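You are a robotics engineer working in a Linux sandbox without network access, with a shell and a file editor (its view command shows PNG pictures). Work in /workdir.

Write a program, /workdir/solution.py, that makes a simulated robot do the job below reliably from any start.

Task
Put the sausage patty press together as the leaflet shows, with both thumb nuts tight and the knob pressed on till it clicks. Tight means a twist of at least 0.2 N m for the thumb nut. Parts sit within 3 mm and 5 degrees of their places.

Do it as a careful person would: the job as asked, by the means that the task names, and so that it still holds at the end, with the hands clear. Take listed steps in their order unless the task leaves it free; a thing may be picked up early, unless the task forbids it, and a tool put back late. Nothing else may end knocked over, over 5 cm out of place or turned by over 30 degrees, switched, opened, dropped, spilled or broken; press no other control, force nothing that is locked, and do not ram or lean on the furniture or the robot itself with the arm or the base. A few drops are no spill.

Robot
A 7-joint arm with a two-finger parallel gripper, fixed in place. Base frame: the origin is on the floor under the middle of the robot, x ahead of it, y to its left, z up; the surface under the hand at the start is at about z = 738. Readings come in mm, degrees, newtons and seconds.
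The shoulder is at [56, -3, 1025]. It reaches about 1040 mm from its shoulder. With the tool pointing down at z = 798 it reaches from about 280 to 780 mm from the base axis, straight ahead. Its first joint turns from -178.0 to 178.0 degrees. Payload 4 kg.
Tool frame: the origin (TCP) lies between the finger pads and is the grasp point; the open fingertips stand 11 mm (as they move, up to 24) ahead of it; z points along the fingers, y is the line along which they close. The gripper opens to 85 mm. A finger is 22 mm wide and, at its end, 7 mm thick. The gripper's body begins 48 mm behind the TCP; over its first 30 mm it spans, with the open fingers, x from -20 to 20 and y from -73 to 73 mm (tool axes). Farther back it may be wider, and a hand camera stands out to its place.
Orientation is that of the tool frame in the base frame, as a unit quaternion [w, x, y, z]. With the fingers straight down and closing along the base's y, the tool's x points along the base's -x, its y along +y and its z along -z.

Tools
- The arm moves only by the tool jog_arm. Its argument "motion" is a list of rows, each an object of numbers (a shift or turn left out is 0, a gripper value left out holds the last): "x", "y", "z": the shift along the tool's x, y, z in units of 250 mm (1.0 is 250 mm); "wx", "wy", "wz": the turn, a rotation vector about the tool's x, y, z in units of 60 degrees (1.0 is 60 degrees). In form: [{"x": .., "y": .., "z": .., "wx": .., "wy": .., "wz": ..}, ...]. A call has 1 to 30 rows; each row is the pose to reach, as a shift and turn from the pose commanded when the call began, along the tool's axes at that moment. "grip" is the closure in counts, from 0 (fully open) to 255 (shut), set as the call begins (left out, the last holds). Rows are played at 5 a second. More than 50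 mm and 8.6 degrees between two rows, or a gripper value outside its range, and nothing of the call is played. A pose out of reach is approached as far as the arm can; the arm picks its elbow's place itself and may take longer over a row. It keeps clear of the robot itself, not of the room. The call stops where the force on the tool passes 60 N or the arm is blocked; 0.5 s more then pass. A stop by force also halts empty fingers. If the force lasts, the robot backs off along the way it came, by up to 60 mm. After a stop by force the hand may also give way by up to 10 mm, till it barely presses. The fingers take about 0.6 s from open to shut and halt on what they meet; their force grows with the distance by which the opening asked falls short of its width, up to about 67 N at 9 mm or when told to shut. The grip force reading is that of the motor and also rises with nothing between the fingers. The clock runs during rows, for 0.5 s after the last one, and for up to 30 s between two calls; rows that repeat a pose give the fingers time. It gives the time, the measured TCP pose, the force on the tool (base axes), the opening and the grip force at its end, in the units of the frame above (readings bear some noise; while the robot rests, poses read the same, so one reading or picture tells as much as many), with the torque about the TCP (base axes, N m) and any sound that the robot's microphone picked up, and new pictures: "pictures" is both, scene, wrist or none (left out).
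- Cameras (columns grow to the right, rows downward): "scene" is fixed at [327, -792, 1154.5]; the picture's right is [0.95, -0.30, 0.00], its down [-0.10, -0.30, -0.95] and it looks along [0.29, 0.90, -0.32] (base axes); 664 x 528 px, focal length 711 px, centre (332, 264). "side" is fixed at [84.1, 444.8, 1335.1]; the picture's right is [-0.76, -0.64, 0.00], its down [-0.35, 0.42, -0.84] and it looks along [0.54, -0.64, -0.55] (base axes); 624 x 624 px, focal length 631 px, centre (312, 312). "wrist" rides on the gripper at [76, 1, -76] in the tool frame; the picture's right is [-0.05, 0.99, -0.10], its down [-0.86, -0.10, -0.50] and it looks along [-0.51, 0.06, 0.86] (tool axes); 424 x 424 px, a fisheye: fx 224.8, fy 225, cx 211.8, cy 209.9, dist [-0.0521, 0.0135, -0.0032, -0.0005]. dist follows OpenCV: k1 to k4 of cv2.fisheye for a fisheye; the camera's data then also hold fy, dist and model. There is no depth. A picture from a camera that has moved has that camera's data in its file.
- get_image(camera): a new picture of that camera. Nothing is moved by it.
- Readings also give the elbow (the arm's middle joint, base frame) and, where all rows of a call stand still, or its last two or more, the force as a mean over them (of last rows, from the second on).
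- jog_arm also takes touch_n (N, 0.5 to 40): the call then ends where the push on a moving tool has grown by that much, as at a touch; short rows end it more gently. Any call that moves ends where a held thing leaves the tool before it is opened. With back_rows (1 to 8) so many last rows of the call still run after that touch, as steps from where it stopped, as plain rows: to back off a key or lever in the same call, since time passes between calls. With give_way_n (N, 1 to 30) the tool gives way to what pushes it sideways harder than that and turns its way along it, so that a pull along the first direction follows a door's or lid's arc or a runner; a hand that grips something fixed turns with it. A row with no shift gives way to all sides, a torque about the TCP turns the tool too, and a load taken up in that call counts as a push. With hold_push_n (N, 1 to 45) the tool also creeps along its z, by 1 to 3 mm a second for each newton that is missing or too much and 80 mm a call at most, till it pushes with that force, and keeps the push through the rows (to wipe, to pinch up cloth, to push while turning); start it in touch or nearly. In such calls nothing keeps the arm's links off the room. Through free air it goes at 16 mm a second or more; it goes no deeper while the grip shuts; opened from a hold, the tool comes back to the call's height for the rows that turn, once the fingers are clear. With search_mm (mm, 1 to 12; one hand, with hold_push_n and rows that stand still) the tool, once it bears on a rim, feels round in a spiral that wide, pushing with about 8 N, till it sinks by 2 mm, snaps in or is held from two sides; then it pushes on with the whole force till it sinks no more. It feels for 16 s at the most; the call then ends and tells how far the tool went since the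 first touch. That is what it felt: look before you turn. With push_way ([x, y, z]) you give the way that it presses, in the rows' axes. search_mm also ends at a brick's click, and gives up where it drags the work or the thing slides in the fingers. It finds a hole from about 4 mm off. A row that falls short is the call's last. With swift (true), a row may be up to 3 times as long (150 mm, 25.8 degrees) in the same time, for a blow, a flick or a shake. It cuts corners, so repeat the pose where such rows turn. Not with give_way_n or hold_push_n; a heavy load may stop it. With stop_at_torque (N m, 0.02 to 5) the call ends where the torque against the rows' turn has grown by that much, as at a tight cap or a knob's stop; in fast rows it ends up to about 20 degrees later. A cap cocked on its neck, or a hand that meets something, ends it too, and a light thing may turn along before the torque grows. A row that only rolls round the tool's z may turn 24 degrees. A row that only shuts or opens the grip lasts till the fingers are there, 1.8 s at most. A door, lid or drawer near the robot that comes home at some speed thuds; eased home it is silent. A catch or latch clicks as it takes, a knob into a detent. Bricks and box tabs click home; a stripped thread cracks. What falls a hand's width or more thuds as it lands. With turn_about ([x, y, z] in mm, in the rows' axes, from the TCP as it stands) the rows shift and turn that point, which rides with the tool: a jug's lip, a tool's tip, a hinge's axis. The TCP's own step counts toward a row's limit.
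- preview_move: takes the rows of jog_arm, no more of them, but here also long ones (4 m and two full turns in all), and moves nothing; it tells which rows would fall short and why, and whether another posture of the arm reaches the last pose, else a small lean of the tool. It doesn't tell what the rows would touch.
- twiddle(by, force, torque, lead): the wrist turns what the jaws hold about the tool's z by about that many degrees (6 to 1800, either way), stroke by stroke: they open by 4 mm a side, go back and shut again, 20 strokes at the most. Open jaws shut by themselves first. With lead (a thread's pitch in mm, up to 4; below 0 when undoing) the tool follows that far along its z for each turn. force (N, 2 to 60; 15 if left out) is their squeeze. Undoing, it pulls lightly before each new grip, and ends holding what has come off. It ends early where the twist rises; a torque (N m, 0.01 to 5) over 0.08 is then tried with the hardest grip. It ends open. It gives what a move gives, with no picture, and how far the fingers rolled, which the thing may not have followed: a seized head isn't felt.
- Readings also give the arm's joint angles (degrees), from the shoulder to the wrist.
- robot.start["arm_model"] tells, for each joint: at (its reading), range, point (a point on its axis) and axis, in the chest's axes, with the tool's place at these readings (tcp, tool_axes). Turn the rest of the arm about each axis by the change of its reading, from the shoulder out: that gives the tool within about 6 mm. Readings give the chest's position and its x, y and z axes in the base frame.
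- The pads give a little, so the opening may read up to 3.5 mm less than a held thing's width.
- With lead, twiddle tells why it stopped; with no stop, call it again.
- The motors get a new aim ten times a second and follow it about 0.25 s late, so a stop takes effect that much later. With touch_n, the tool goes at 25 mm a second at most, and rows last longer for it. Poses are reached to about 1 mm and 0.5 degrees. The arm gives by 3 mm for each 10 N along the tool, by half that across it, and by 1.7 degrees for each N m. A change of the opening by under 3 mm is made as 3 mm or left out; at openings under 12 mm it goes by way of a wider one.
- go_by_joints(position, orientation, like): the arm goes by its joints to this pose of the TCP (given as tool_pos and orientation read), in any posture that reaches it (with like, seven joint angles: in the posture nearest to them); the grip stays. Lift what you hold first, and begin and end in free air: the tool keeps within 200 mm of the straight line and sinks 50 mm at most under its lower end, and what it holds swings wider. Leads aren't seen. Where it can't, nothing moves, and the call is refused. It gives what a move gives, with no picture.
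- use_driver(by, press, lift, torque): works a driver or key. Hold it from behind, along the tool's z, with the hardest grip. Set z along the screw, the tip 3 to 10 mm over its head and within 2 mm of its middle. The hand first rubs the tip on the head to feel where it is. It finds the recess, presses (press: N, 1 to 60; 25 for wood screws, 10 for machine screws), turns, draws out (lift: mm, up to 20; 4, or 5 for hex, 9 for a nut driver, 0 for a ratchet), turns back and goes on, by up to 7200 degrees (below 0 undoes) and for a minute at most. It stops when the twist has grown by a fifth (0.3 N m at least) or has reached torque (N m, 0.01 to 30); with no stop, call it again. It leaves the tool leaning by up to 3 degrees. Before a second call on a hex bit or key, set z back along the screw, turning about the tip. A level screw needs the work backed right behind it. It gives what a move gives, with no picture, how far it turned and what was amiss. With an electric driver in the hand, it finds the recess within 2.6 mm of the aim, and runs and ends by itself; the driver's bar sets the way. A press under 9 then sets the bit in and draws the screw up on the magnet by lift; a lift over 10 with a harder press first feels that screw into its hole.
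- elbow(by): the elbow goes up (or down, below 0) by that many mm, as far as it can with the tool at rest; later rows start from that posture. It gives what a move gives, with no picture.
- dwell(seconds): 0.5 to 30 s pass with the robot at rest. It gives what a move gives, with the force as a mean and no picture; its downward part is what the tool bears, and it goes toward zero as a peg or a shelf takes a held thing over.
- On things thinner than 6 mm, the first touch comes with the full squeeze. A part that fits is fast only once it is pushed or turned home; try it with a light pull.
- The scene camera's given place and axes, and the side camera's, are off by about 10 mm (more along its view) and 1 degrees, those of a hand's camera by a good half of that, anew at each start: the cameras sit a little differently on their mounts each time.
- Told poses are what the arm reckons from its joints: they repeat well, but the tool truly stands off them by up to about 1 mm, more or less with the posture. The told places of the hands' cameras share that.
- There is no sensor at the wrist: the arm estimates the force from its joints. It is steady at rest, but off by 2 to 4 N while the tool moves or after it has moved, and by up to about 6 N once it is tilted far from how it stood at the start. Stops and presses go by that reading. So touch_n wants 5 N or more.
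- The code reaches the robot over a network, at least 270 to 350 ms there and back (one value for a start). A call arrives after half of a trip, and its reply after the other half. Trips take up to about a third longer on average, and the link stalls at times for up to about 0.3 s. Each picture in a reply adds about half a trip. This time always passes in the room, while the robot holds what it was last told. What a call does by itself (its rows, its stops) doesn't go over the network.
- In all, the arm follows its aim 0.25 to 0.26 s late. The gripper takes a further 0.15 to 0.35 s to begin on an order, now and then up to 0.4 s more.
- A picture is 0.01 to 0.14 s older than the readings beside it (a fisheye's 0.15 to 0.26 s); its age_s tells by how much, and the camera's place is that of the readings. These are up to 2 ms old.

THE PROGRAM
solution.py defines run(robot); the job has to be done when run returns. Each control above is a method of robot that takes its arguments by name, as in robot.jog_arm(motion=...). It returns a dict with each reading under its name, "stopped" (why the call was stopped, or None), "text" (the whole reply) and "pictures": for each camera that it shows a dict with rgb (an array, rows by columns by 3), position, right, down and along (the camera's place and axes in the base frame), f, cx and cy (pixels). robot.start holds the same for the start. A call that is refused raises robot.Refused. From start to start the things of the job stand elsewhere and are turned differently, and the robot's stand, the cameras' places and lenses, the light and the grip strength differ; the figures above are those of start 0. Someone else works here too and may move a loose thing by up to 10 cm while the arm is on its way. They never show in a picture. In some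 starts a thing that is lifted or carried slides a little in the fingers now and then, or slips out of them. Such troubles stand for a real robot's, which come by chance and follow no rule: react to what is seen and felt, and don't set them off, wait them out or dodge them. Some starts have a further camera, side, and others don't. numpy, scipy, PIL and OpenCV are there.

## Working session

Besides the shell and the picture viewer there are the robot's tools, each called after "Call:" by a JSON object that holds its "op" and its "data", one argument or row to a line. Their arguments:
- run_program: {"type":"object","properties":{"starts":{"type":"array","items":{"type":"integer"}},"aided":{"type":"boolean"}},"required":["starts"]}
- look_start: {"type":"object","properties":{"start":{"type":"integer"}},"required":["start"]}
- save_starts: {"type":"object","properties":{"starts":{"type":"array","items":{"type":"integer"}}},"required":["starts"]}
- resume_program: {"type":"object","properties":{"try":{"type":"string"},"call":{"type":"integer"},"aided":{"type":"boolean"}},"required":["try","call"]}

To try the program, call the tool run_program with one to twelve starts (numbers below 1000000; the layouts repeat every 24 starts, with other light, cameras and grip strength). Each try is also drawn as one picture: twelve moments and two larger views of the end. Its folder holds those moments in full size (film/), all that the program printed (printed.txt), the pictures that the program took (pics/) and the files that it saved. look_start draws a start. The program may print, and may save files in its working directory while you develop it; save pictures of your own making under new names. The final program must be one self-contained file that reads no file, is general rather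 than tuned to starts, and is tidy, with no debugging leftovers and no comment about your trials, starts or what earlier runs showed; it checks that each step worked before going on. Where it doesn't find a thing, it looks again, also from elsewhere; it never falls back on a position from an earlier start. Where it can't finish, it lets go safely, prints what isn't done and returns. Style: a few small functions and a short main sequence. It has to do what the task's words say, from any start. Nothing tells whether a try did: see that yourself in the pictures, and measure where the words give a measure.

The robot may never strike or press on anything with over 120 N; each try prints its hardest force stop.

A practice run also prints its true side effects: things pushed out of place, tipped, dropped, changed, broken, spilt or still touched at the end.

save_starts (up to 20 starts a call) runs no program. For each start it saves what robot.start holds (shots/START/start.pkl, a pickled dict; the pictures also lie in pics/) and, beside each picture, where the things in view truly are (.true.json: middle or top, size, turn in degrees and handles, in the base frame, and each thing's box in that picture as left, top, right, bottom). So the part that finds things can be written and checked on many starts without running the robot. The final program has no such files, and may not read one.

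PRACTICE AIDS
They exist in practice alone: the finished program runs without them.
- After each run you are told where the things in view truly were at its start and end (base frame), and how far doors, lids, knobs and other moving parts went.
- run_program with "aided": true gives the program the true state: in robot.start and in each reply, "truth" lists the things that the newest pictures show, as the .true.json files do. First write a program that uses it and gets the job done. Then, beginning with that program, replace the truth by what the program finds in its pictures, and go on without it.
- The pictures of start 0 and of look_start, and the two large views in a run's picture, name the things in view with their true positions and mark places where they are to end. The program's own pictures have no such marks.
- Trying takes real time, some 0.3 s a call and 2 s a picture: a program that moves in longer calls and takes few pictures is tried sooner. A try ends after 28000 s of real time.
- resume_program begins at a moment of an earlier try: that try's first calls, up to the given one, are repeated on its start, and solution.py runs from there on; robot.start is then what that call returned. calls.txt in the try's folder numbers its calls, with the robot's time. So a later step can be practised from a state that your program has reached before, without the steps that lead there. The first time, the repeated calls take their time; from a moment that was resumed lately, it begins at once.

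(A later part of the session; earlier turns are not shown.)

View /workdir/dev/m_scene0.png

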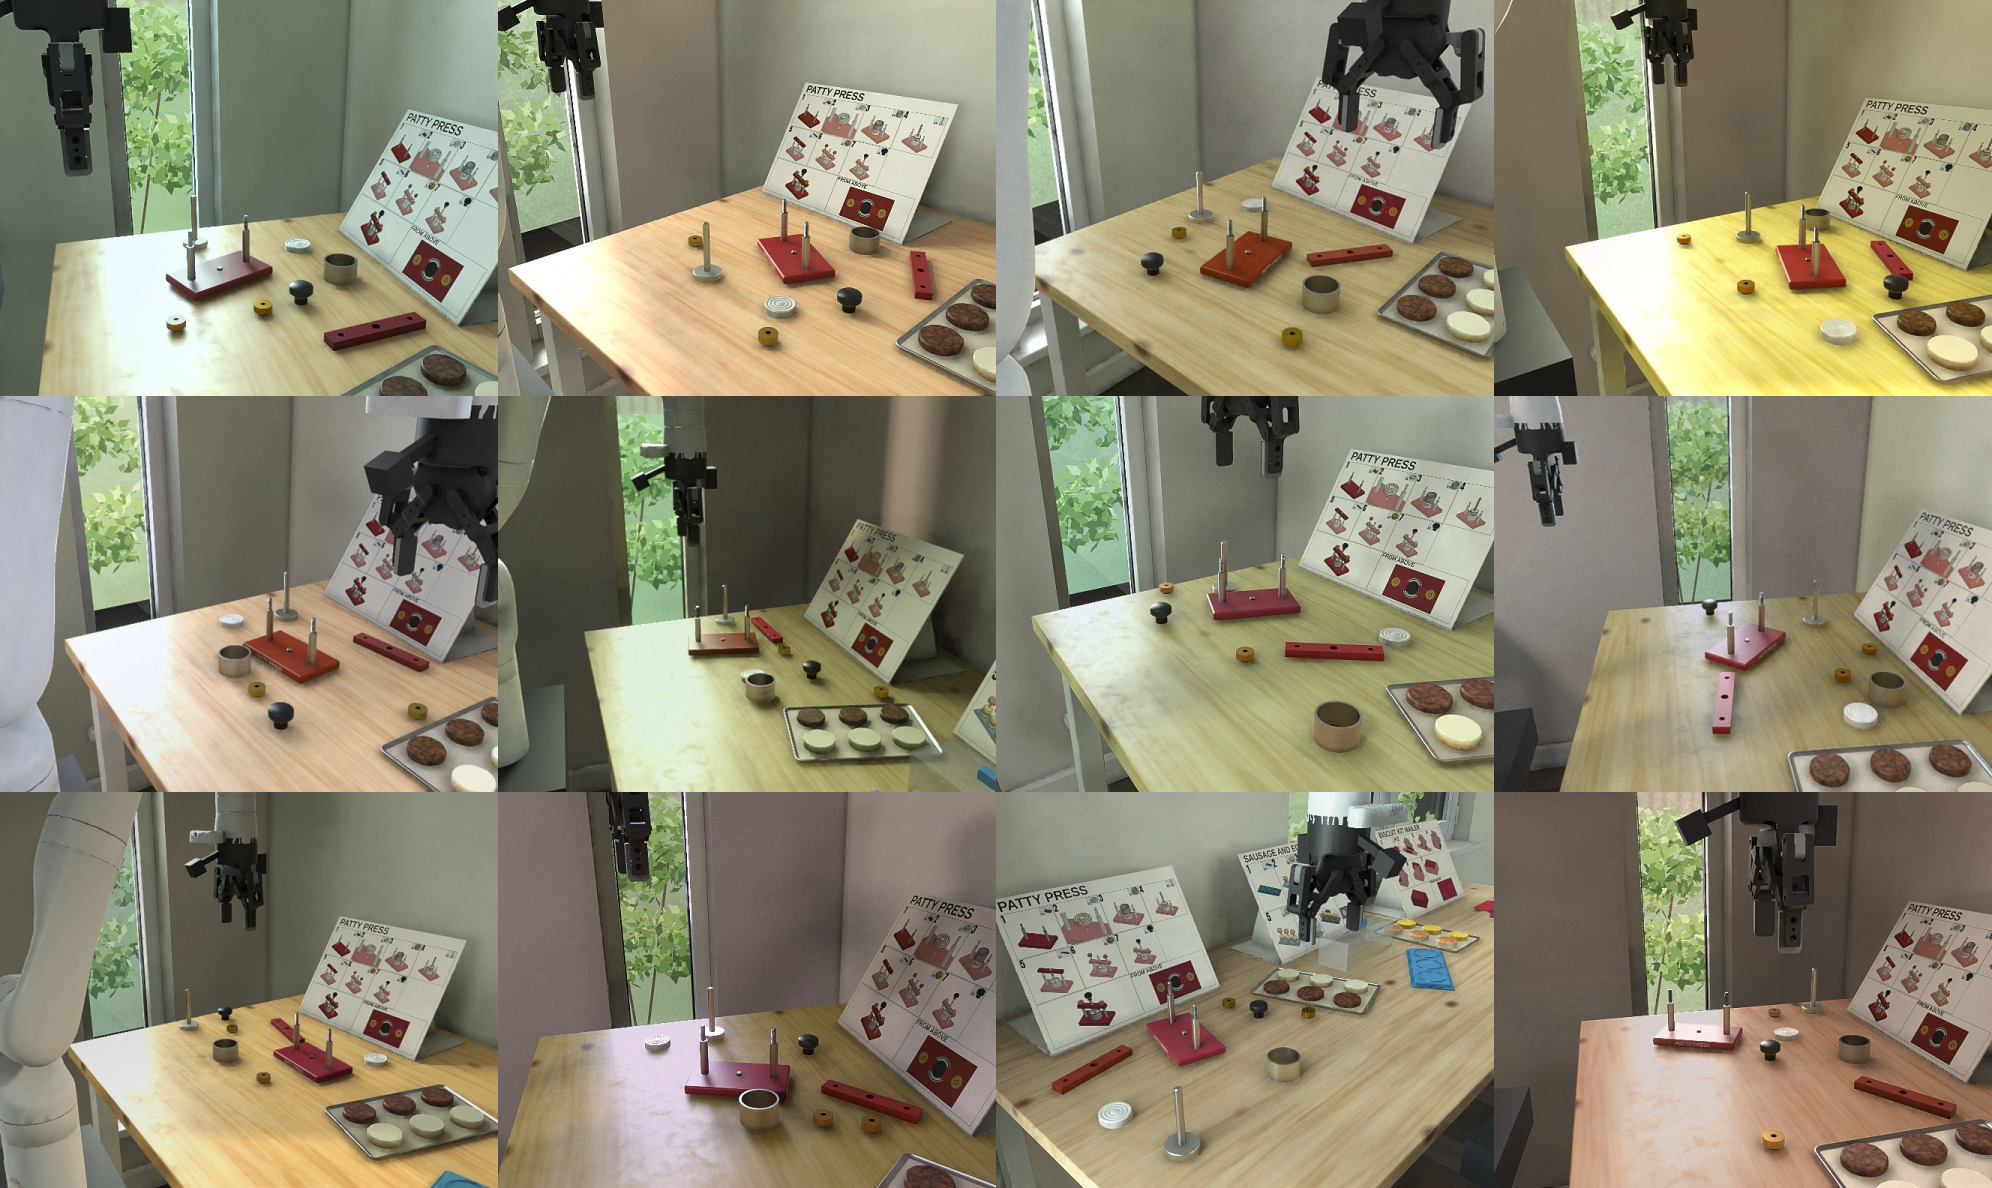

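View /workdir/dev/m_scene1.png

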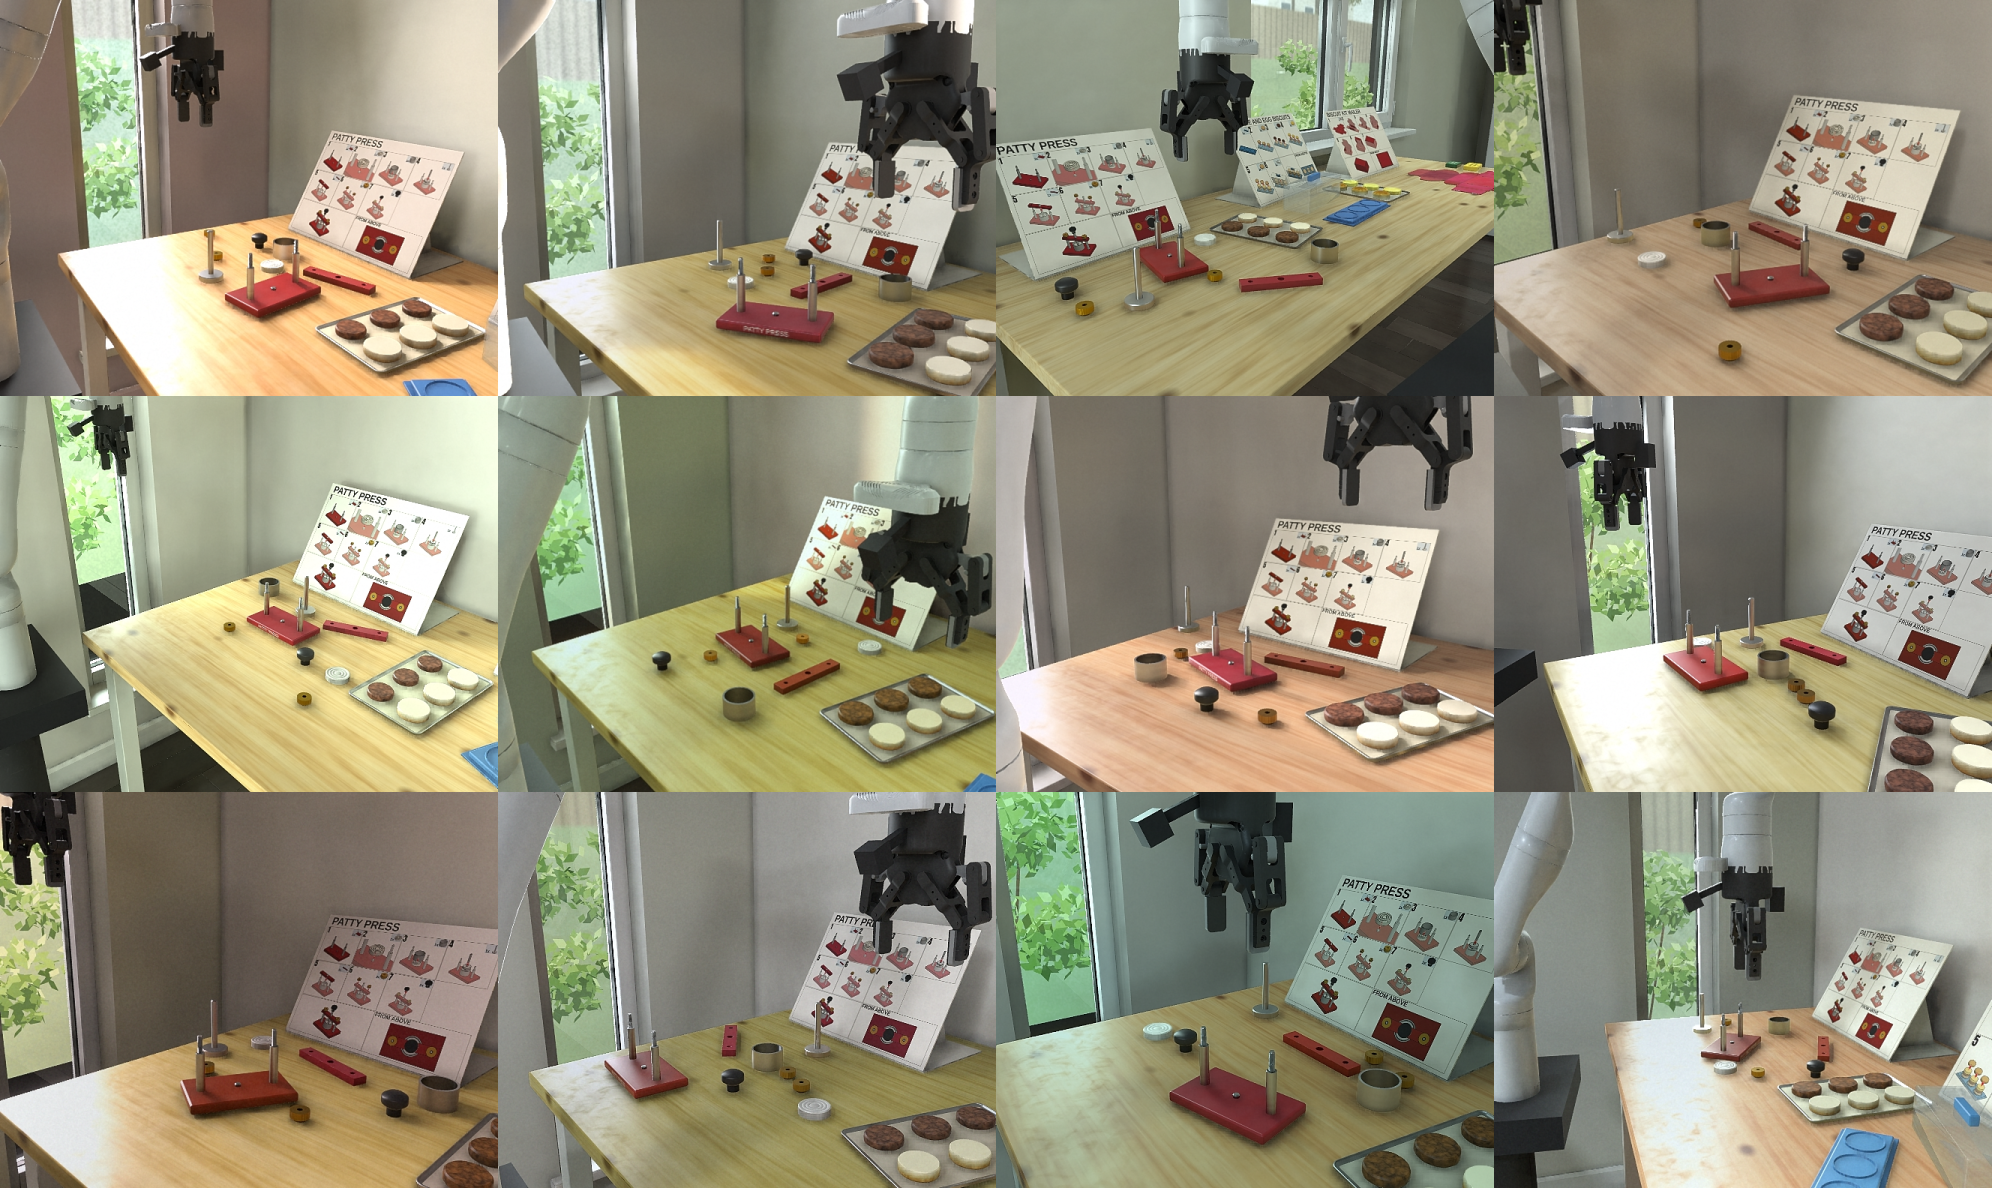

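```bash
cd /workdir; cat > dev/tab2.py <<'E'
import json,glob,pickle,numpy as np,cv2
S=sorted(int(s.split('/')[1]) for s in glob.glob('shots/*'))
for s in S:
    d=pickle.load(open(f'shots/{s}/start.pkl','rb'))
    T={}
    for c in d['pictures']:
        for t in json.load(open(f'shots/{s}/pics/000_{c}.true.json'))['things']:
            T[(t['name'],tuple(t['centre']))]=t
    m=d['arm_model']; sh=np.array(d['chest position'])+m['point'][0]
    print(s,d['chest position'],m['point'][0],d['joint angles'], {t['name'].split()[-1]:int(np.hypot(*(np.array(t['centre'])-sh)[:2])) for t in T.values() if np.hypot(*(np.array(t['centre'])-sh)[:2])>690 and t['name'].split()[-1] in('bar','disc','ring','plunger','base','knob','nut')})
d=pickle.load(open(f'shots/0/start.pkl','rb'))
im=d['pictures']['side']['rgb'][120:380,0:270]
cv2.imwrite('dev/a.png',cv2.resize(im,None,fx=4,fy=4,interpolation=cv2.INTER_CUBIC)[...,::-1])
E
python3 dev/tab2.py; python3 -c "
import cv2,scipy,numpy;print(cv2.__version__,scipy.__version__,numpy.__version__)"; which gcc g++ cc; ls /usr/local/lib/python3.13/site-packages; lscpu | head -30
```

```text
0 [-0.1, 0.0, 1024.7] [60.0, 0.0, -128.4] [-49.4, 13.6, 1.2, 90.1, -0.3, 76.3, -129.3] {}
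1 [-0.2, -0.0, 1024.9] [60.0, 0.0, -128.4] [44.0, 13.2, -4.3, 89.4, 1.0, 77.4, 131.7] {'ring': 705}
2 [-0.0, -0.0, 1024.8] [60.0, 0.0, -128.4] [11.8, 13.9, 41.0, 88.6, -9.2, 81.0, -150.1] {'disc': 811, 'plunger': 733}
3 [-0.0, 0.1, 1024.6] [60.0, 0.0, -128.4] [-25.4, 24.2, -64.5, 86.2, 21.7, 83.5, 140.3] {}
4 [0.1, 0.1, 1024.8] [60.0, 0.0, -128.4] [11.4, 14.7, 43.0, 89.7, -10.1, 79.6, -147.5] {'disc': 702, 'plunger': 773, 'bar': 725}
5 [-0.0, -0.1, 1024.7] [60.0, 0.0, -128.4] [-37.6, 25.1, -78.9, 93.2, 24.8, 82.4, 136.3] {'plunger': 692, 'bar': 700, 'nut': 700}
6 [0.2, 0.0, 1024.9] [60.0, 0.0, -128.4] [-48.5, 40.2, -93.2, 85.6, 40.4, 95.4, 138.8] {'disc': 717, 'plunger': 704}
7 [-0.2, -0.1, 1025.0] [60.0, 0.0, -128.4] [65.8, 13.4, -1.1, 94.2, 0.2, 72.4, 113.0] {'plunger': 781, 'nut': 764}
8 [-0.0, 0.1, 1024.8] [60.0, 0.0, -128.4] [14.7, 24.7, -24.6, 73.9, 10.1, 83.5, 141.6] {'disc': 702, 'bar': 726, 'knob': 763}
9 [0.0, 0.1, 1024.6] [60.0, 0.0, -128.4] [-30.4, 27.3, -68.3, 78.7, 25.3, 90.5, 144.6] {'plunger': 694, 'bar': 724, 'knob': 758}
10 [-0.0, 0.1, 1025.0] [60.0, 0.0, -128.4] [38.6, 17.3, -7.9, 91.8, 2.5, 71.2, 133.3] {'base': 690, 'disc': 731, 'bar': 806}
11 [0.0, -0.1, 1024.8] [60.0, 0.0, -128.4] [23.4, 21.7, 51.3, 90.7, -17.3, 75.9, -149.8] {'plunger': 827, 'nut': 737}
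12 [-0.3, 0.1, 1025.0] [60.0, 0.0, -128.4] [-31.5, 24.4, -67.0, 85.0, 22.4, 85.4, 144.6] {}
13 [0.0, 0.1, 1024.8] [60.0, 0.0, -128.4] [-39.8, 28.2, 4.8, 80.3, -2.4, 71.5, -135.2] {'ring': 692, 'nut': 706, 'knob': 732}
14 [-0.0, 0.1, 1025.0] [60.0, 0.0, -128.4] [22.8, 27.2, -16.0, 76.5, 7.4, 77.3, 141.3] {'disc': 694, 'nut': 696, 'knob': 760}
15 [0.0, 0.1, 1024.8] [60.0, 0.0, -128.4] [64.6, 17.5, 2.6, 79.2, -0.9, 83.3, 118.0] {'bar': 721, 'nut': 731}
16 [-0.0, -0.2, 1024.8] [60.0, 0.0, -128.4] [5.8, 15.5, -32.1, 82.1, 8.2, 84.6, 142.4] {'plunger': 692, 'bar': 760}
17 [0.1, 0.0, 1024.7] [60.0, 0.0, -128.4] [-8.5, 28.4, 32.5, 81.0, -15.3, 74.9, -138.2] {'disc': 763, 'plunger': 762, 'nut': 707}
18 [0.1, 0.1, 1024.8] [60.0, 0.0, -128.4] [-0.7, 12.6, 24.1, 84.6, -5.0, 84.0, -155.1] {'disc': 720, 'plunger': 855}
19 [0.2, -0.1, 1024.7] [60.0, 0.0, -128.4] [-34.0, 25.2, -64.3, 91.1, 23.1, 78.3, 147.1] {'bar': 748, 'nut': 698, 'knob': 723}
20 [-0.3, 0.0, 1024.8] [60.0, 0.0, -128.4] [47.9, 10.4, -0.7, 89.9, 0.1, 79.7, 131.4] {'disc': 734}
21 [-0.0, -0.2, 1024.7] [60.0, 0.0, -128.4] [7.8, 27.9, 40.3, 78.2, -17.9, 80.2, -147.8] {'plunger': 747, 'bar': 738}
22 [-0.1, -0.1, 1024.9] [60.0, 0.0, -128.4] [125.2, -50.0, 77.9, 96.0, 48.7, 95.3, 132.4] {'plunger': 770, 'nut': 732}
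23 [0.2, 0.1, 1024.7] [60.0, 0.0, -128.4] [-17.5, 27.3, 28.2, 76.8, -12.8, 78.9, -134.5] {}
24 [0.0, 0.0, 1024.9] [60.0, 0.0, -128.4] [-23.4, 25.2, -60.6, 83.5, 21.9, 84.0, 143.0] {}
25 [-0.1, -0.0, 1024.9] [60.0, 0.0, -128.4] [-14.0, 33.7, -50.5, 83.0, 26.2, 75.6, 141.8] {'ring': 705}
26 [0.2, 0.1, 1024.7] [60.0, 0.0, -128.4] [127.1, -43.1, 85.0, 94.9, 42.9, 89.8, 135.8] {'disc': 810, 'plunger': 732}
27 [-0.0, -0.1, 1024.9] [60.0, 0.0, -128.4] [-49.7, 12.5, 1.1, 98.7, -0.3, 68.9, -129.2] {}
48 [-0.1, 0.0, 1024.8] [60.0, 0.0, -128.4] [7.9, 16.0, -33.8, 82.2, 9.0, 84.4, 138.6] {}
49 [-0.0, -0.1, 1024.7] [60.0, 0.0, -128.4] [15.1, 27.9, -24.3, 75.3, 11.3, 79.2, 140.9] {'ring': 705}
100 [-0.1, 0.0, 1024.8] [60.0, 0.0, -128.4] [125.1, -43.5, 81.6, 92.2, 43.1, 94.1, 137.2] {'disc': 702, 'plunger': 774, 'bar': 725}
101 [0.1, 0.0, 1024.7] [60.0, 0.0, -128.4] [36.5, 14.5, -7.8, 96.1, 2.1, 69.6, 135.2] {'plunger': 692, 'bar': 700, 'nut': 700}
102 [-0.1, 0.2, 1024.8] [60.0, 0.0, -128.4] [-1.2, 14.2, 36.8, 85.1, -8.4, 83.7, -142.0] {'disc': 717, 'plunger': 704}
103 [-0.1, -0.1, 1024.8] [60.0, 0.0, -128.4] [18.0, 29.0, 39.3, 83.1, -18.6, 74.5, -157.3] {'plunger': 781, 'nut': 764}
4.12.0 1.16.1 2.3.5which: no gcc in (/usr/local/sbin:/usr/local/bin:/usr/sbin:/usr/bin:/sbin:/bin)
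which: no g++ in (/usr/local/sbin:/usr/local/bin:/usr/sbin:/usr/bin:/sbin:/bin)
which: no cc in (/usr/local/sbin:/usr/local/bin:/usr/sbin:/usr/bin:/sbin:/bin)
bash: lscpu: command not found
```

View /workdir/dev/a.png

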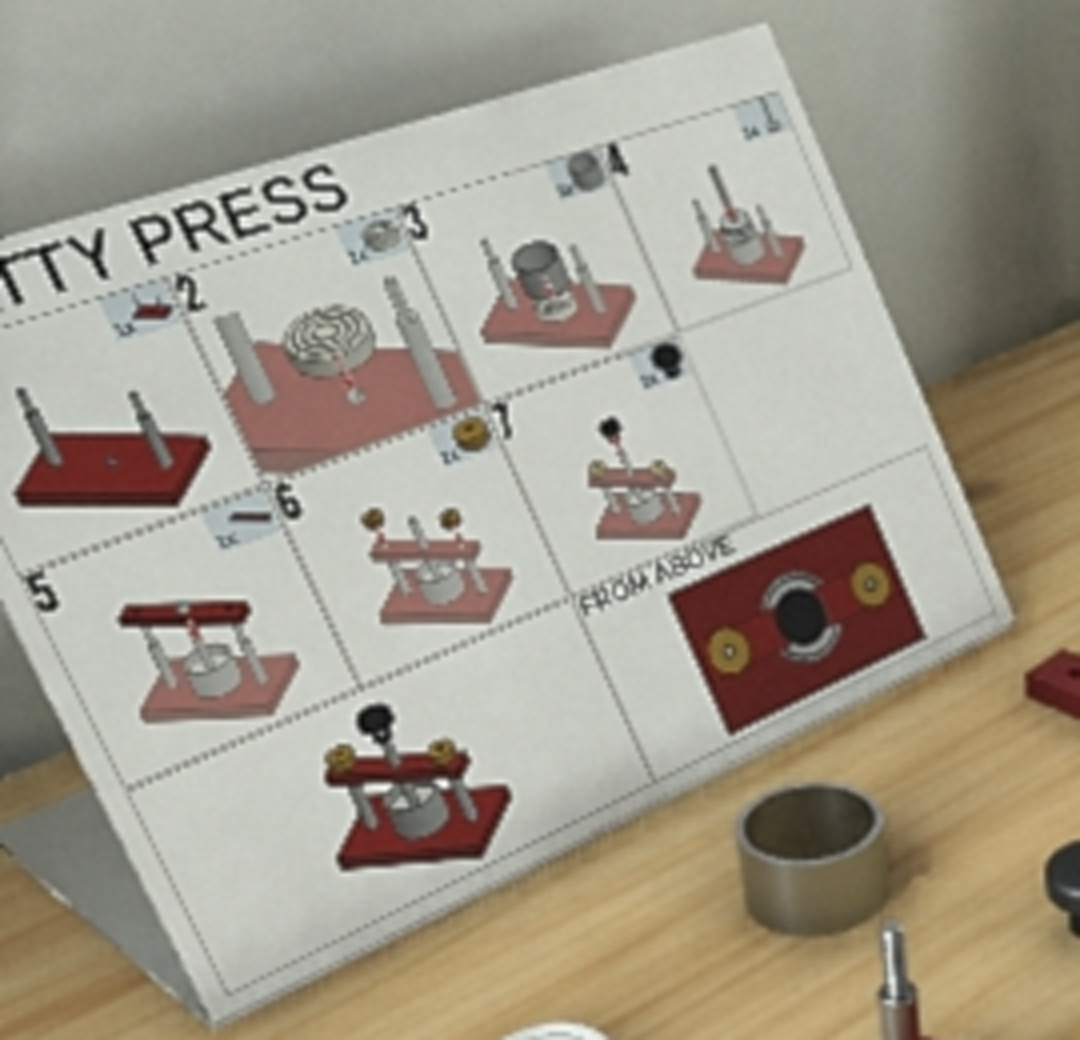

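```bash
cd /workdir; cat > dev/lib0.py <<'E'
import numpy as np, cv2, pickle, time
from scipy.spatial.transform import Rotation as Rot
np.set_printoptions(precision=2,suppress=True,linewidth=160)
def down(yaw,lean=0):
    """tool x at azimuth yaw; lean>0 tips fingers toward tool x"""
    return (Rot.from_euler('z',yaw,degrees=True)*Rot.from_euler('x',180,degrees=True)*Rot.from_euler('y',lean,degrees=True)).as_matrix()
class Arm:
    def __init__(s,robot):
        s.robot=robot; s.take(robot.start); s.shots=[]
    def take(s,r):
        s.r=r
        if 'tool_pos' in r:
            s.p=np.array(r['tool_pos'],float); s.R=Rot.from_quat(r['orientation'],scalar_first=True).as_matrix()
        return r
    def rows(s,p,R,step=45,turn=8):
        d=s.R.T@(np.array(p,float)-s.p); w=Rot.from_matrix(s.R.T@R).as_rotvec(degrees=True)
        n=int(max(1,np.ceil(np.linalg.norm(d)/step),np.ceil(np.linalg.norm(w)/turn)))
        return [dict(zip(('x','y','z','wx','wy','wz'),map(float,np.r_[d/250,w/60]*(i+1)/n))) for i in range(n)]
    def move(s,p=None,R=None,step=45,turn=8,rest=0,**k):
        p=s.p if p is None else p; R=s.R if R is None else R
        for _ in range(5):
            rows=s.rows(p,R,step,turn); rows+=rows[-1:]*rest
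            r=s.take(s.robot.jog_arm(motion=rows[:30],**k))
            if len(rows)<=30 or r['stopped']: break
        return r
    def say(s,t=''):
        r=s.r; print(t,'t',r['clock'],'p',r['tool_pos'],'q',r['orientation'],'F',r['ft_force'],'T',r['wrist_torque'],'gap',r['finger_gap'],r['grasp_force'],'stop',r['stopped'],{k:v for k,v in r.items() if k not in('clock','tool_pos','orientation','ft_force','wrist_torque','finger_gap','grasp_force','stopped','text','pictures','truth','joint angles','elbow','chest position','chest axes','arm_model')})
    def snap(s,tag='',cam='wrist'):
        r=s.robot.get_image(camera=cam); pic=dict(r['pictures'][cam]); pic.update(tag=tag,p=s.p.copy(),R=s.R.copy(),truth=r.get('truth'),gap=s.r['finger_gap'],joints=s.r['joint angles'])
        s.shots.append(pic); return pic
    def save(s): pickle.dump(s.shots,open('shots.pkl','wb'))
E
cat dev/lib0.py > solution.py; cat >> solution.py <<'E'
def run(robot):
    a=Arm(robot)
    T={}
    for t in robot.start['truth']: T.setdefault(t['name'],t)
    print(robot.start['truth'][0])
    import os; print(os.getcwd())
    a.move([400,-250,1050],down(90)); a.say(); print(a.r['text'])
    a.move([450,-150,1050],down(0)); a.say(); print(a.r['joint angles'])
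    for y in(-150,150):
        a.move([620,y,980],down(0,25),rest=2); a.say(); print(a.r['joint angles']);a.snap('survey')
    r=robot.get_image(camera='scene'); print(r.keys(), r['text'])
    for n in ['press base','grooved disc','patty ring','plunger','cross bar','thumb nut','press knob']:
        c=np.array(T[n]['centre']); top=T[n]['foot_top_z'][1]
        a.move([a.p[0],a.p[1],900])
        a.move([c[0],c[1],900],down(90 if n!='cross bar' else -90 and 0),rest=2); a.say(n); a.snap(n)
        a.move([c[0],c[1],top+25],down(90 if n!='cross bar' else -90 and 0),rest=2); a.say(n); print(a.r['joint angles']);a.snap(n)
    a.save()
E
```

```text
(no output)
```

Call:
{"op": "run_program", "data": {
  "starts": [0],
  "aided": true
}}

```text
start 0: the program ran to its end; ended at 41 s after 42 calls; force stops 0; side effects: none; picture: runs/004_start0/film.png
truly, at the start (base frame, mm): press base middle [533.0, 10.0, 790.0], turned -160.0 degrees; grooved disc middle [713.0, 87.0, 745.0], turned 108.0 degrees; patty ring middle [731.0, -54.0, 755.0], turned -10.0 degrees; plunger middle [526.0, 171.0, 790.0], turned 13.0 degrees; cross bar middle [695.0, -231.0, 745.0], turned 3.0 degrees; thumb nut middle [431.0, -124.0, 746.0], turned -105.0 degrees; thumb nut middle [565.0, -123.0, 746.0], turned -166.0 degrees; press knob middle [632.0, -111.0, 755.0], turned -117.0 degrees; sausage patty middle [579.0, -387.0, 748.0], turned -137.0 degrees; biscuit bottom middle [602.0, -460.0, 749.0], turned -162.0 degrees
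truly, at the end (base frame, mm): press base middle [533.0, 10.0, 790.0], turned -160.0 degrees; grooved disc middle [713.0, 87.0, 745.0], turned 108.0 degrees; patty ring middle [731.0, -54.0, 755.0], turned -10.0 degrees; plunger middle [526.0, 171.0, 790.0], turned 13.0 degrees; cross bar middle [695.0, -231.0, 745.0], turned 3.0 degrees; thumb nut middle [431.0, -124.0, 746.0], turned -105.0 degrees; thumb nut middle [565.0, -123.0, 746.0], turned -166.0 degrees; press knob middle [632.0, -111.0, 755.0], turned -117.0 degrees; sausage patty middle [579.0, -387.0, 748.0], turned -137.0 degrees; sausage patty middle [651.0, -364.0, 748.0], turned -67.0 degrees; sausage patty middle [723.0, -340.0, 748.0], turned 3.0 degrees; small sheet pan middle [663.0, -400.0, 742.0], turned -72.0 degrees; biscuit bottom middle [602.0, -460.0, 749.0], turned -162.0 degrees; biscuit bottom middle [675.0, -437.0, 749.0], turned -92.0 degrees
er t 26.7 p [441.6, -154.4, 899.1] q [0.009, 0.71, 0.704, 0.006] F [-2.5, 1.2, 0.4] T [-0.13, -0.33, -0.03] gap 85.1 0.1 stop None {'out of reach, approached as far as the arm can': 'row 1 (row 1: joint 6, 7 at its end (1 is at the shoulder); short by 38.0 mm and 0.0 degrees)', "joints allow a turn about the tool's z of": [0.0, -360.0]}
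[19.9, 83.1, 121.8, 108.7, -72.9, 117.1, -175.8]
cross bar t 29.4 p [441.3, -154.6, 900.0] q [0.009, 0.71, 0.704, 0.006] F [-2.4, 1.1, 0.7] T [-0.12, -0.34, -0.07] gap 85.1 0.1 stop None {'out of reach, approached as far as the arm can': 'row 1 (row 1: joint 6, 7 at its end (1 is at the shoulder); short by 22.0 mm and 7.0 degrees)', "joints allow a turn about the tool's z of": [0.0, -360.0]}
cross bar t 31.0 p [441.3, -154.6, 900.0] q [0.009, 0.71, 0.704, 0.006] F [-2.3, 0.9, 0.6] T [-0.09, -0.33, -0.07] gap 85.1 0.1 stop None {'out of reach, approached as far as the arm can': 'row 1 (row 1: joint 6, 7 at its end (1 is at the shoulder); short by 24.0 mm and 7.0 degrees)', "joints allow a turn about the tool's z of": [0.0, -360.0]}
[19.8, 82.9, 121.8, 108.6, -72.8, 117.1, -175.8]
thumb nut t 34.1 p [429.4, -124.3, 899.9] q [0.0, 0.704, 0.71, 0.003] F [0.0, 1.1, 0.7] T [-0.15, -0.01, 0.09] gap 85.1 0.0 stop None {'mean force': [0.08, 1.53, 0.6], "joints allow a turn about the tool's z of": [0.0, -360.0]}
thumb nut t 36.1 p [429.8, -123.2, 820.3] q [-0.001, 0.706, 0.708, 0.001] F [-0.6, -2.1, 0.8] T [0.32, -0.07, 0.01] gap 85.1 0.0 stop None {'out of reach, approached as far as the arm can': 'row 3 (row 3: joint 6, 7 at its end (1 is at the shoulder); short by 41.0 mm and 1.0 degrees)', "joints allow a turn about the tool's z of": [0.0, -360.0]}
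[24.1, 93.8, 118.7, 116.8, -79.8, 117.4, -175.7]
press knob t 39.1 p [430.6, -123.6, 900.0] q [-0.001, 0.703, 0.711, 0.001] F [-0.3, 0.6, 0.0] T [-0.09, -0.06, -0.05] gap 85.1 0.0 stop None {'out of reach, approached as far as the arm can': 'row 1 (row 1: joint 6, 7 at its end (1 is at the shoulder); short by 39.0 mm and 0.0 degrees)', "joints allow a turn about the tool's z of": [0.0, -360.0]}
press knob t 40.6 p [432.8, -124.1, 898.1] q [-0.001, 0.703, 0.711, 0.001] F [-0.8, 0.7, 0.2] T [-0.17, -0.11, -0.03] gap 85.1 0.0 stop None {'out of reach, approached as far as the arm can': 'row 1 (row 1: joint 6, 7 at its end (1 is at the shoulder); short by 35.0 mm and 0.0 degrees)', "joints allow a turn about the tool's z of": [0.0, -360.0]}
[24.1, 83.1, 122.5, 110.9, -70.2, 117.3, -175.7]
```

```bash
cd /workdir; ls -R runs/004_start0 | head -60; head -c 5500 runs/004_start0/printed.txt; head runs/004_start0/calls.txt | cut -c1-200
```

```text
runs/004_start0:
calls.txt
film
film.png
pics
printed.txt
shots.pkl
solution.py

runs/004_start0/film:
00_0s.png
01_5s.png
02_5s.png
03_9s.png
04_14s.png
05_20s.png
06_20s.png
07_25s.png
08_31s.png
09_36s.png
10_36s.png
11_41s.png

runs/004_start0/pics:
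000_scene.json
000_scene.png
000_side.json
000_side.png
000_wrist.json
000_wrist.png
005_wrist.json
005_wrist.png
007_wrist.json
007_wrist.png
008_scene.json
008_scene.png
011_wrist.json
011_wrist.png
013_wrist.json
013_wrist.png
017_wrist.json
017_wrist.png
019_wrist.json
019_wrist.png
023_wrist.json
023_wrist.png
025_wrist.json
025_wrist.png
029_wrist.json
029_wrist.png
031_wrist.json
031_wrist.png
034_wrist.json
034_wrist.png
037_wrist.json
037_wrist.png
040_wrist.json
040_wrist.png
043_wrist.json
043_wrist.png
{'name': 'press base', 'centre': [533.0, 10.0, 790.0], 'size': [162.0, 96.0, 103.0], 'yaw': -160.0, 'tilt': 0, 'foot_top_z': [738.0, 841.0]}
/workdir/runs/004_start0
 t 4.0 p [400.4, -249.2, 1049.8] q [0.002, 0.708, 0.706, 0.0] F [0.1, -0.7, 0.6] T [0.13, -0.01, 0.05] gap 85.1 0.0 stop None {"joints allow a turn about the tool's z of": [0.0, -360.0]}
clock: 4.0
tool_pos: [400.4, -249.2, 1049.8]
orientation: [0.002, 0.708, 0.706, 0.0]
ft_force: [0.1, -0.7, 0.6]
wrist_torque: [0.13, -0.01, 0.05]
finger_gap: 85.1
grasp_force: 0.0
joint angles: [9.0, 58.5, 116.8, 88.8, -56.2, 113.2, -175.4]
elbow: [419.9, 42.0, 1240.0]
joints allow a turn about the tool's z of: [0.0, -360.0]
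chest position: [-0.1, 0.0, 1024.7]
chest axes: [[1.0, 0.0, 0.0], [0.0, 1.0, 0.0], [0.0, 0.0, 1.0]]
 t 5.1 p [400.6, -246.4, 1049.7] q [0.001, 0.723, 0.691, 0.001] F [-0.4, 1.5, 0.1] T [-0.15, -0.07, 0.05] gap 85.1 0.1 stop None {'out of reach, approached as far as the arm can': 'row 1 (row 1: joint 6, 7 at its end (1 is at the shoulder); short by 6.0 mm and 5.0 degrees)', "joints allow a turn about the tool's z of": [0.0, -360.0]}
[7.3, 61.9, 121.1, 88.9, -58.7, 117.6, -175.2]
 t 6.1 p [400.6, -245.9, 1048.2] q [0.001, 0.723, 0.691, 0.001] F [-0.6, 0.0, 0.0] T [0.08, -0.1, 0.12] gap 85.1 0.0 stop None {'out of reach, approached as far as the arm can': 'row 1 (row 1: joint 6, 7 at its end (1 is at the shoulder); short by 21.0 mm and 7.0 degrees)', "joints allow a turn about the tool's z of": [0.0, -360.0]}
[7.5, 62.0, 121.0, 89.2, -58.8, 117.5, -175.2]
 t 7.8 p [400.6, -244.2, 1047.6] q [0.006, 0.726, 0.688, 0.003] F [0.4, -2.7, 0.6] T [0.43, 0.08, 0.05] gap 85.1 0.0 stop None {'out of reach, approached as far as the arm can': 'row 1 (row 1: joint 6, 7 at its end (1 is at the shoulder); short by 36.0 mm and 7.0 degrees)', "joints allow a turn about the tool's z of": [0.0, -360.0]}
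[7.8, 62.1, 121.4, 90.0, -58.9, 117.3, -175.4]
dict_keys(['stopped', 'text', 'taken', 'truth', 'pictures']) taken
press base t 12.1 p [436.1, -171.7, 899.5] q [0.005, 0.719, 0.695, 0.003] F [0.0, 0.5, 0.9] T [-0.15, -0.15, 0.05] gap 85.1 0.1 stop None {'out of reach, approached as far as the arm can': 'row 3 (row 3: joint 6, 7 at its end (1 is at the shoulder); short by 42.0 mm and 0.0 degrees)', "joints allow a turn about the tool's z of": [0.0, -360.0]}
press base t 13.6 p [437.2, -169.0, 899.0] q [0.004, 0.716, 0.698, 0.004] F [0.6, 0.6, 1.5] T [-0.2, -0.05, -0.03] gap 85.1 0.2 stop None {'out of reach, approached as far as the arm can': 'row 1 (row 1: joint 6, 7 at its end (1 is at the shoulder); short by 39.0 mm and 0.0 degrees)', "joints allow a turn about the tool's z of": [0.0, -360.0]}
[17.6, 83.1, 121.5, 107.9, -72.9, 117.3, -175.2]
grooved disc t 16.6 p [437.6, -167.2, 900.0] q [0.004, 0.716, 0.698, 0.004] F [1.0, -0.4, 0.9] T [0.04, 0.13, -0.06] gap 85.1 0.1 stop None {'out of reach, approached as far as the arm can': 'row 1 (row 1: joint 6, 7 at its end (1 is at the shoulder); short by 40.0 mm and 0.0 degrees)', "joints allow a turn about the tool's z of": [0.0, -360.0]}
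grooved disc t 18.2 p [438.1, -165.1, 899.0] q [0.004, 0.716, 0.698, 0.004] F [0.7, -1.1, 1.8] T [0.11, 0.08, -0.01] gap 85.1 0.1 stop None {'out of reach, approached as far as the arm can': 'row 1 (row 1: joint 6, 7 at its end (1 is at the shoulder); short by 42.0 mm and 0.0 degrees)', "joints allow a turn about the tool's z of": [0.0, -360.0]}
[18.1, 83.1, 121.6, 108.0, -72.8, 117.3, -175.7]
patty ring t 20.8 p [439.8, -164.6, 900.2] q [0.009, 0.713, 0.701, 0.006] F [-0.8, -1.8, 0.2] T [0.24, -0.17, -0.04] gap 85.1 0.0 stop None {'out of reach, approached as far as the arm can': 'row 1 (row 1: joint 6, 7 at its end (1 is at the shoulder); short by 43.0 mm and 0.0 degrees)', "joints allow a turn about the tool's z of": [0.0, -360.0]}
patty ring t 22.4 p [440.9, -164.9, 899.2] q [0.009, 0.713, 0.701, 0.006] F [-0.8, -0.6, 0.5] T [0.07, -0.14, -0.02] gap 85.1 0.1 stop None {'out of reach, approached as far as the arm can': 'row 1 (row 1: joint 6, 7 at its end (1 is at the shoulder); short by 39.0 mm and 0.0 degrees)', "joints allow a turn about the tool's z of": [0.0, -360.0]}
[18.3, 83.0, 121.5, 108.0, -73.3, 117.1, -175.6]
plunger t 25.0 p [441.6, -159.9, 900.2] q [0.009, 0.71, 0.704, 0.006] F [-1.8, -1.2, 0.2] T [0.14, -0.28, -0.05] gap 85.1 0.1 stop None {'out of reach, approached as far as the arm can': 'row 1 (row 1: joint 6, 7 at its end (1 is at the shoulder); short by 39.0 mm and 0.0 degrees)', "joints allow a turn about the tool's z of": [0.0, -360.0]}
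plunger t 26.7 p [441.6, -154.4, 899.1] q [0.009, 0.71, 0.704, 0.006] F [-2.5, 1.2, 0.4] T [-0.13, -0.33, -0.03] gap 85.1 0.1 stop None {'out of reach, approached as far as the arm can': 'row 1 (row 1: joint 6, 7 at its end (1 is at the shoulder); short by 38.0 mm and 0.0 degrees)', "joints allow a turn about the tool's z of": [0.0, -360.0]}
[19.9, 83.1, 121.8, 108.7, -72.9, 117.1, -175.8]
cross bar t 29.4 p [441.3, -154.6, 900.0] q [0.009, 0.71, 0.704, 0.006] F [-2.4, 1.1, 0.7] T [-0.12, -0.34, -0.07] gap 85.1 0.1 stop None {'out of reach, approached as far as the arm can': 'row 1 (row 1: joint 6, 7 at its end (1 is at the shoulder); short by 22.0 mm and 7.0 degrees)', "joints allow a turn about the tool's z of": [0.0, -360.0]}
cross bar t 31.0 p [441.3, -154.6, 900.0] q [0.009, 0.71, 0.704, 0.006] F [-2.3, 0.9, 0.6] T [-0.09, -0.33, -0.07] gap 85.1 0.1 stop None {'out of reach, approached as far as the arm can': 'ro1 4.0 s jog_arm
2 5.1 s jog_arm
3 6.1 s jog_arm
4 6.6 s get_image
5 7.8 s jog_arm
6 8.2 s get_image
7 8.7 s get_image
8 10.5 s jog_arm
9 12.1 s jog_arm
10 12.4 s get_image
```

View /workdir/runs/004_start0/film.png

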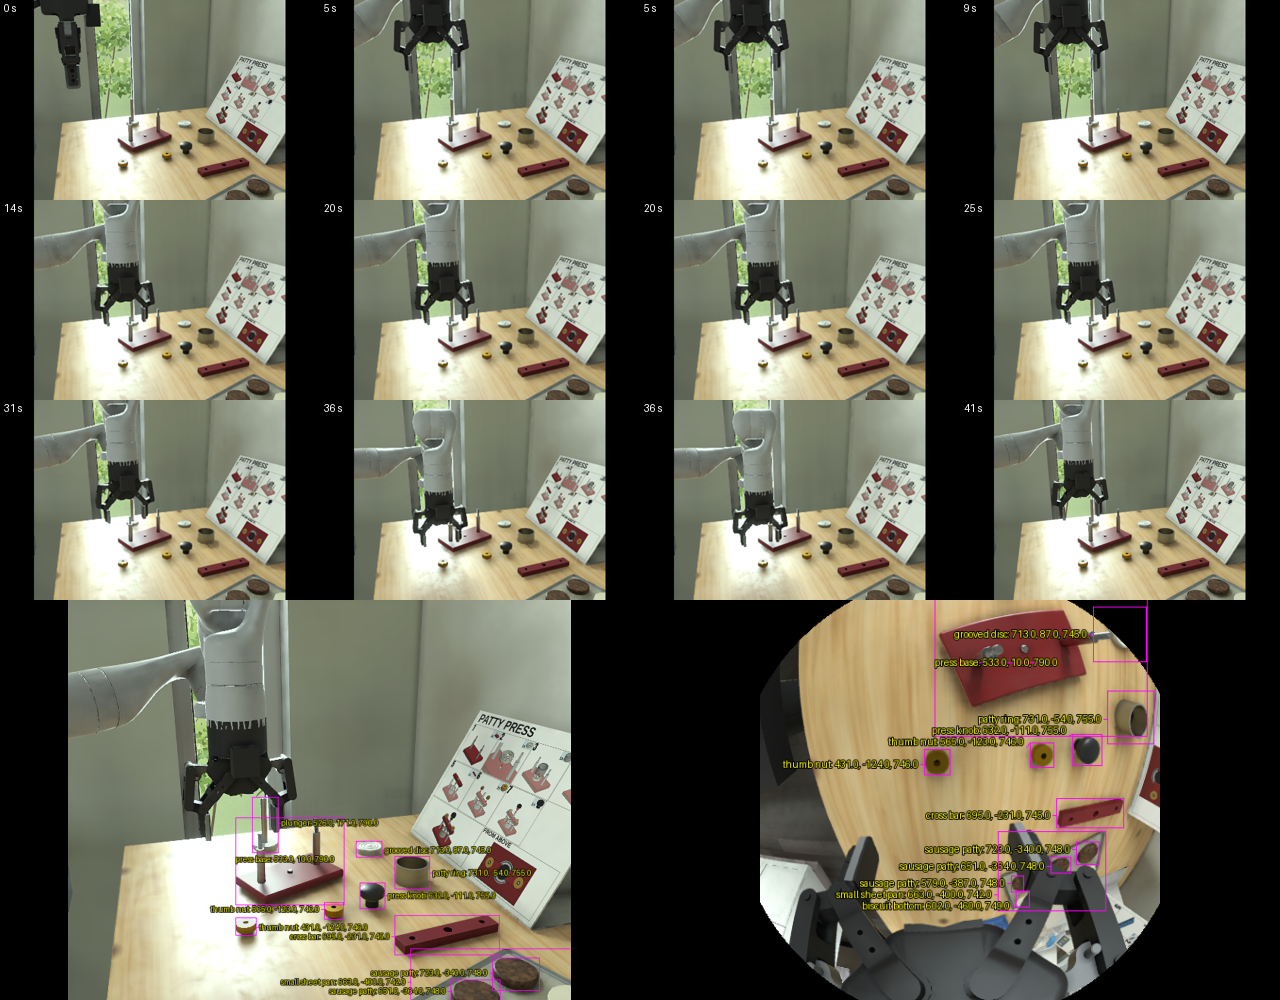

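```bash
cd /workdir; cat dev/lib0.py > solution.py; cat >> solution.py <<'E'
def run(robot):
    a=Arm(robot)
    T={}
    for t in robot.start['truth']: T.setdefault(t['name'],t)
    q=Rot.from_matrix(down(0)).as_quat(scalar_first=True)
    a.take(robot.go_by_joints(position=[480,0,1050],orientation=q.tolist(),like=[0,20,0,85,0,75,0])); a.say(); print(a.r['joint angles'])
    for y in(-150,150):
        a.move([620,y,980],down(0,25),rest=2); a.say(); print(a.r['joint angles']);a.snap('survey')
    for n in ['press base','grooved disc','patty ring','plunger','cross bar','thumb nut','press knob']:
        c=np.array(T[n]['centre']); top=T[n]['foot_top_z'][1]
        a.move([a.p[0],a.p[1],900])
        a.move([c[0],c[1],900],down(90),rest=2); a.snap(n)
        a.move([c[0],c[1],top+25],down(90),rest=2); a.say(n); print(a.r['joint angles']);a.snap(n)
    a.save()
E
cat > dev/mont.py <<'E'
import sys,pickle,cv2,numpy as np
def mont(ims,cols,out,sc=1):
    ims=[cv2.resize(np.ascontiguousarray(i),None,fx=sc,fy=sc,interpolation=cv2.INTER_CUBIC if sc>1 else cv2.INTER_AREA) for i in ims]
    h=max(i.shape[0] for i in ims);w=max(i.shape[1] for i in ims)
    ims=[np.pad(i,((0,h-i.shape[0]),(0,w-i.shape[1]),(0,0))) for i in ims]
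    while len(ims)%cols: ims.append(ims[0]*0)
    cv2.imwrite(out,np.vstack([np.hstack(ims[i:i+cols]) for i in range(0,len(ims),cols)])[...,::-1])
if __name__=='__main__':
    S=pickle.load(open(sys.argv[1]+'/shots.pkl','rb'))
    idx=eval(sys.argv[2]) if len(sys.argv)>2 else range(len(S))
    ims=[]
    for i in idx:
        im=S[i]['rgb'].copy(); cv2.putText(im,f"{i} {S[i]['tag']}",(2,12),0,.4,(0,255,0),1); ims.append(im)
    mont(ims,int(sys.argv[3]) if len(sys.argv)>3 else 4,'dev/a.png',float(sys.argv[4]) if len(sys.argv)>4 else 1)
E
```

```text
(no output)
```

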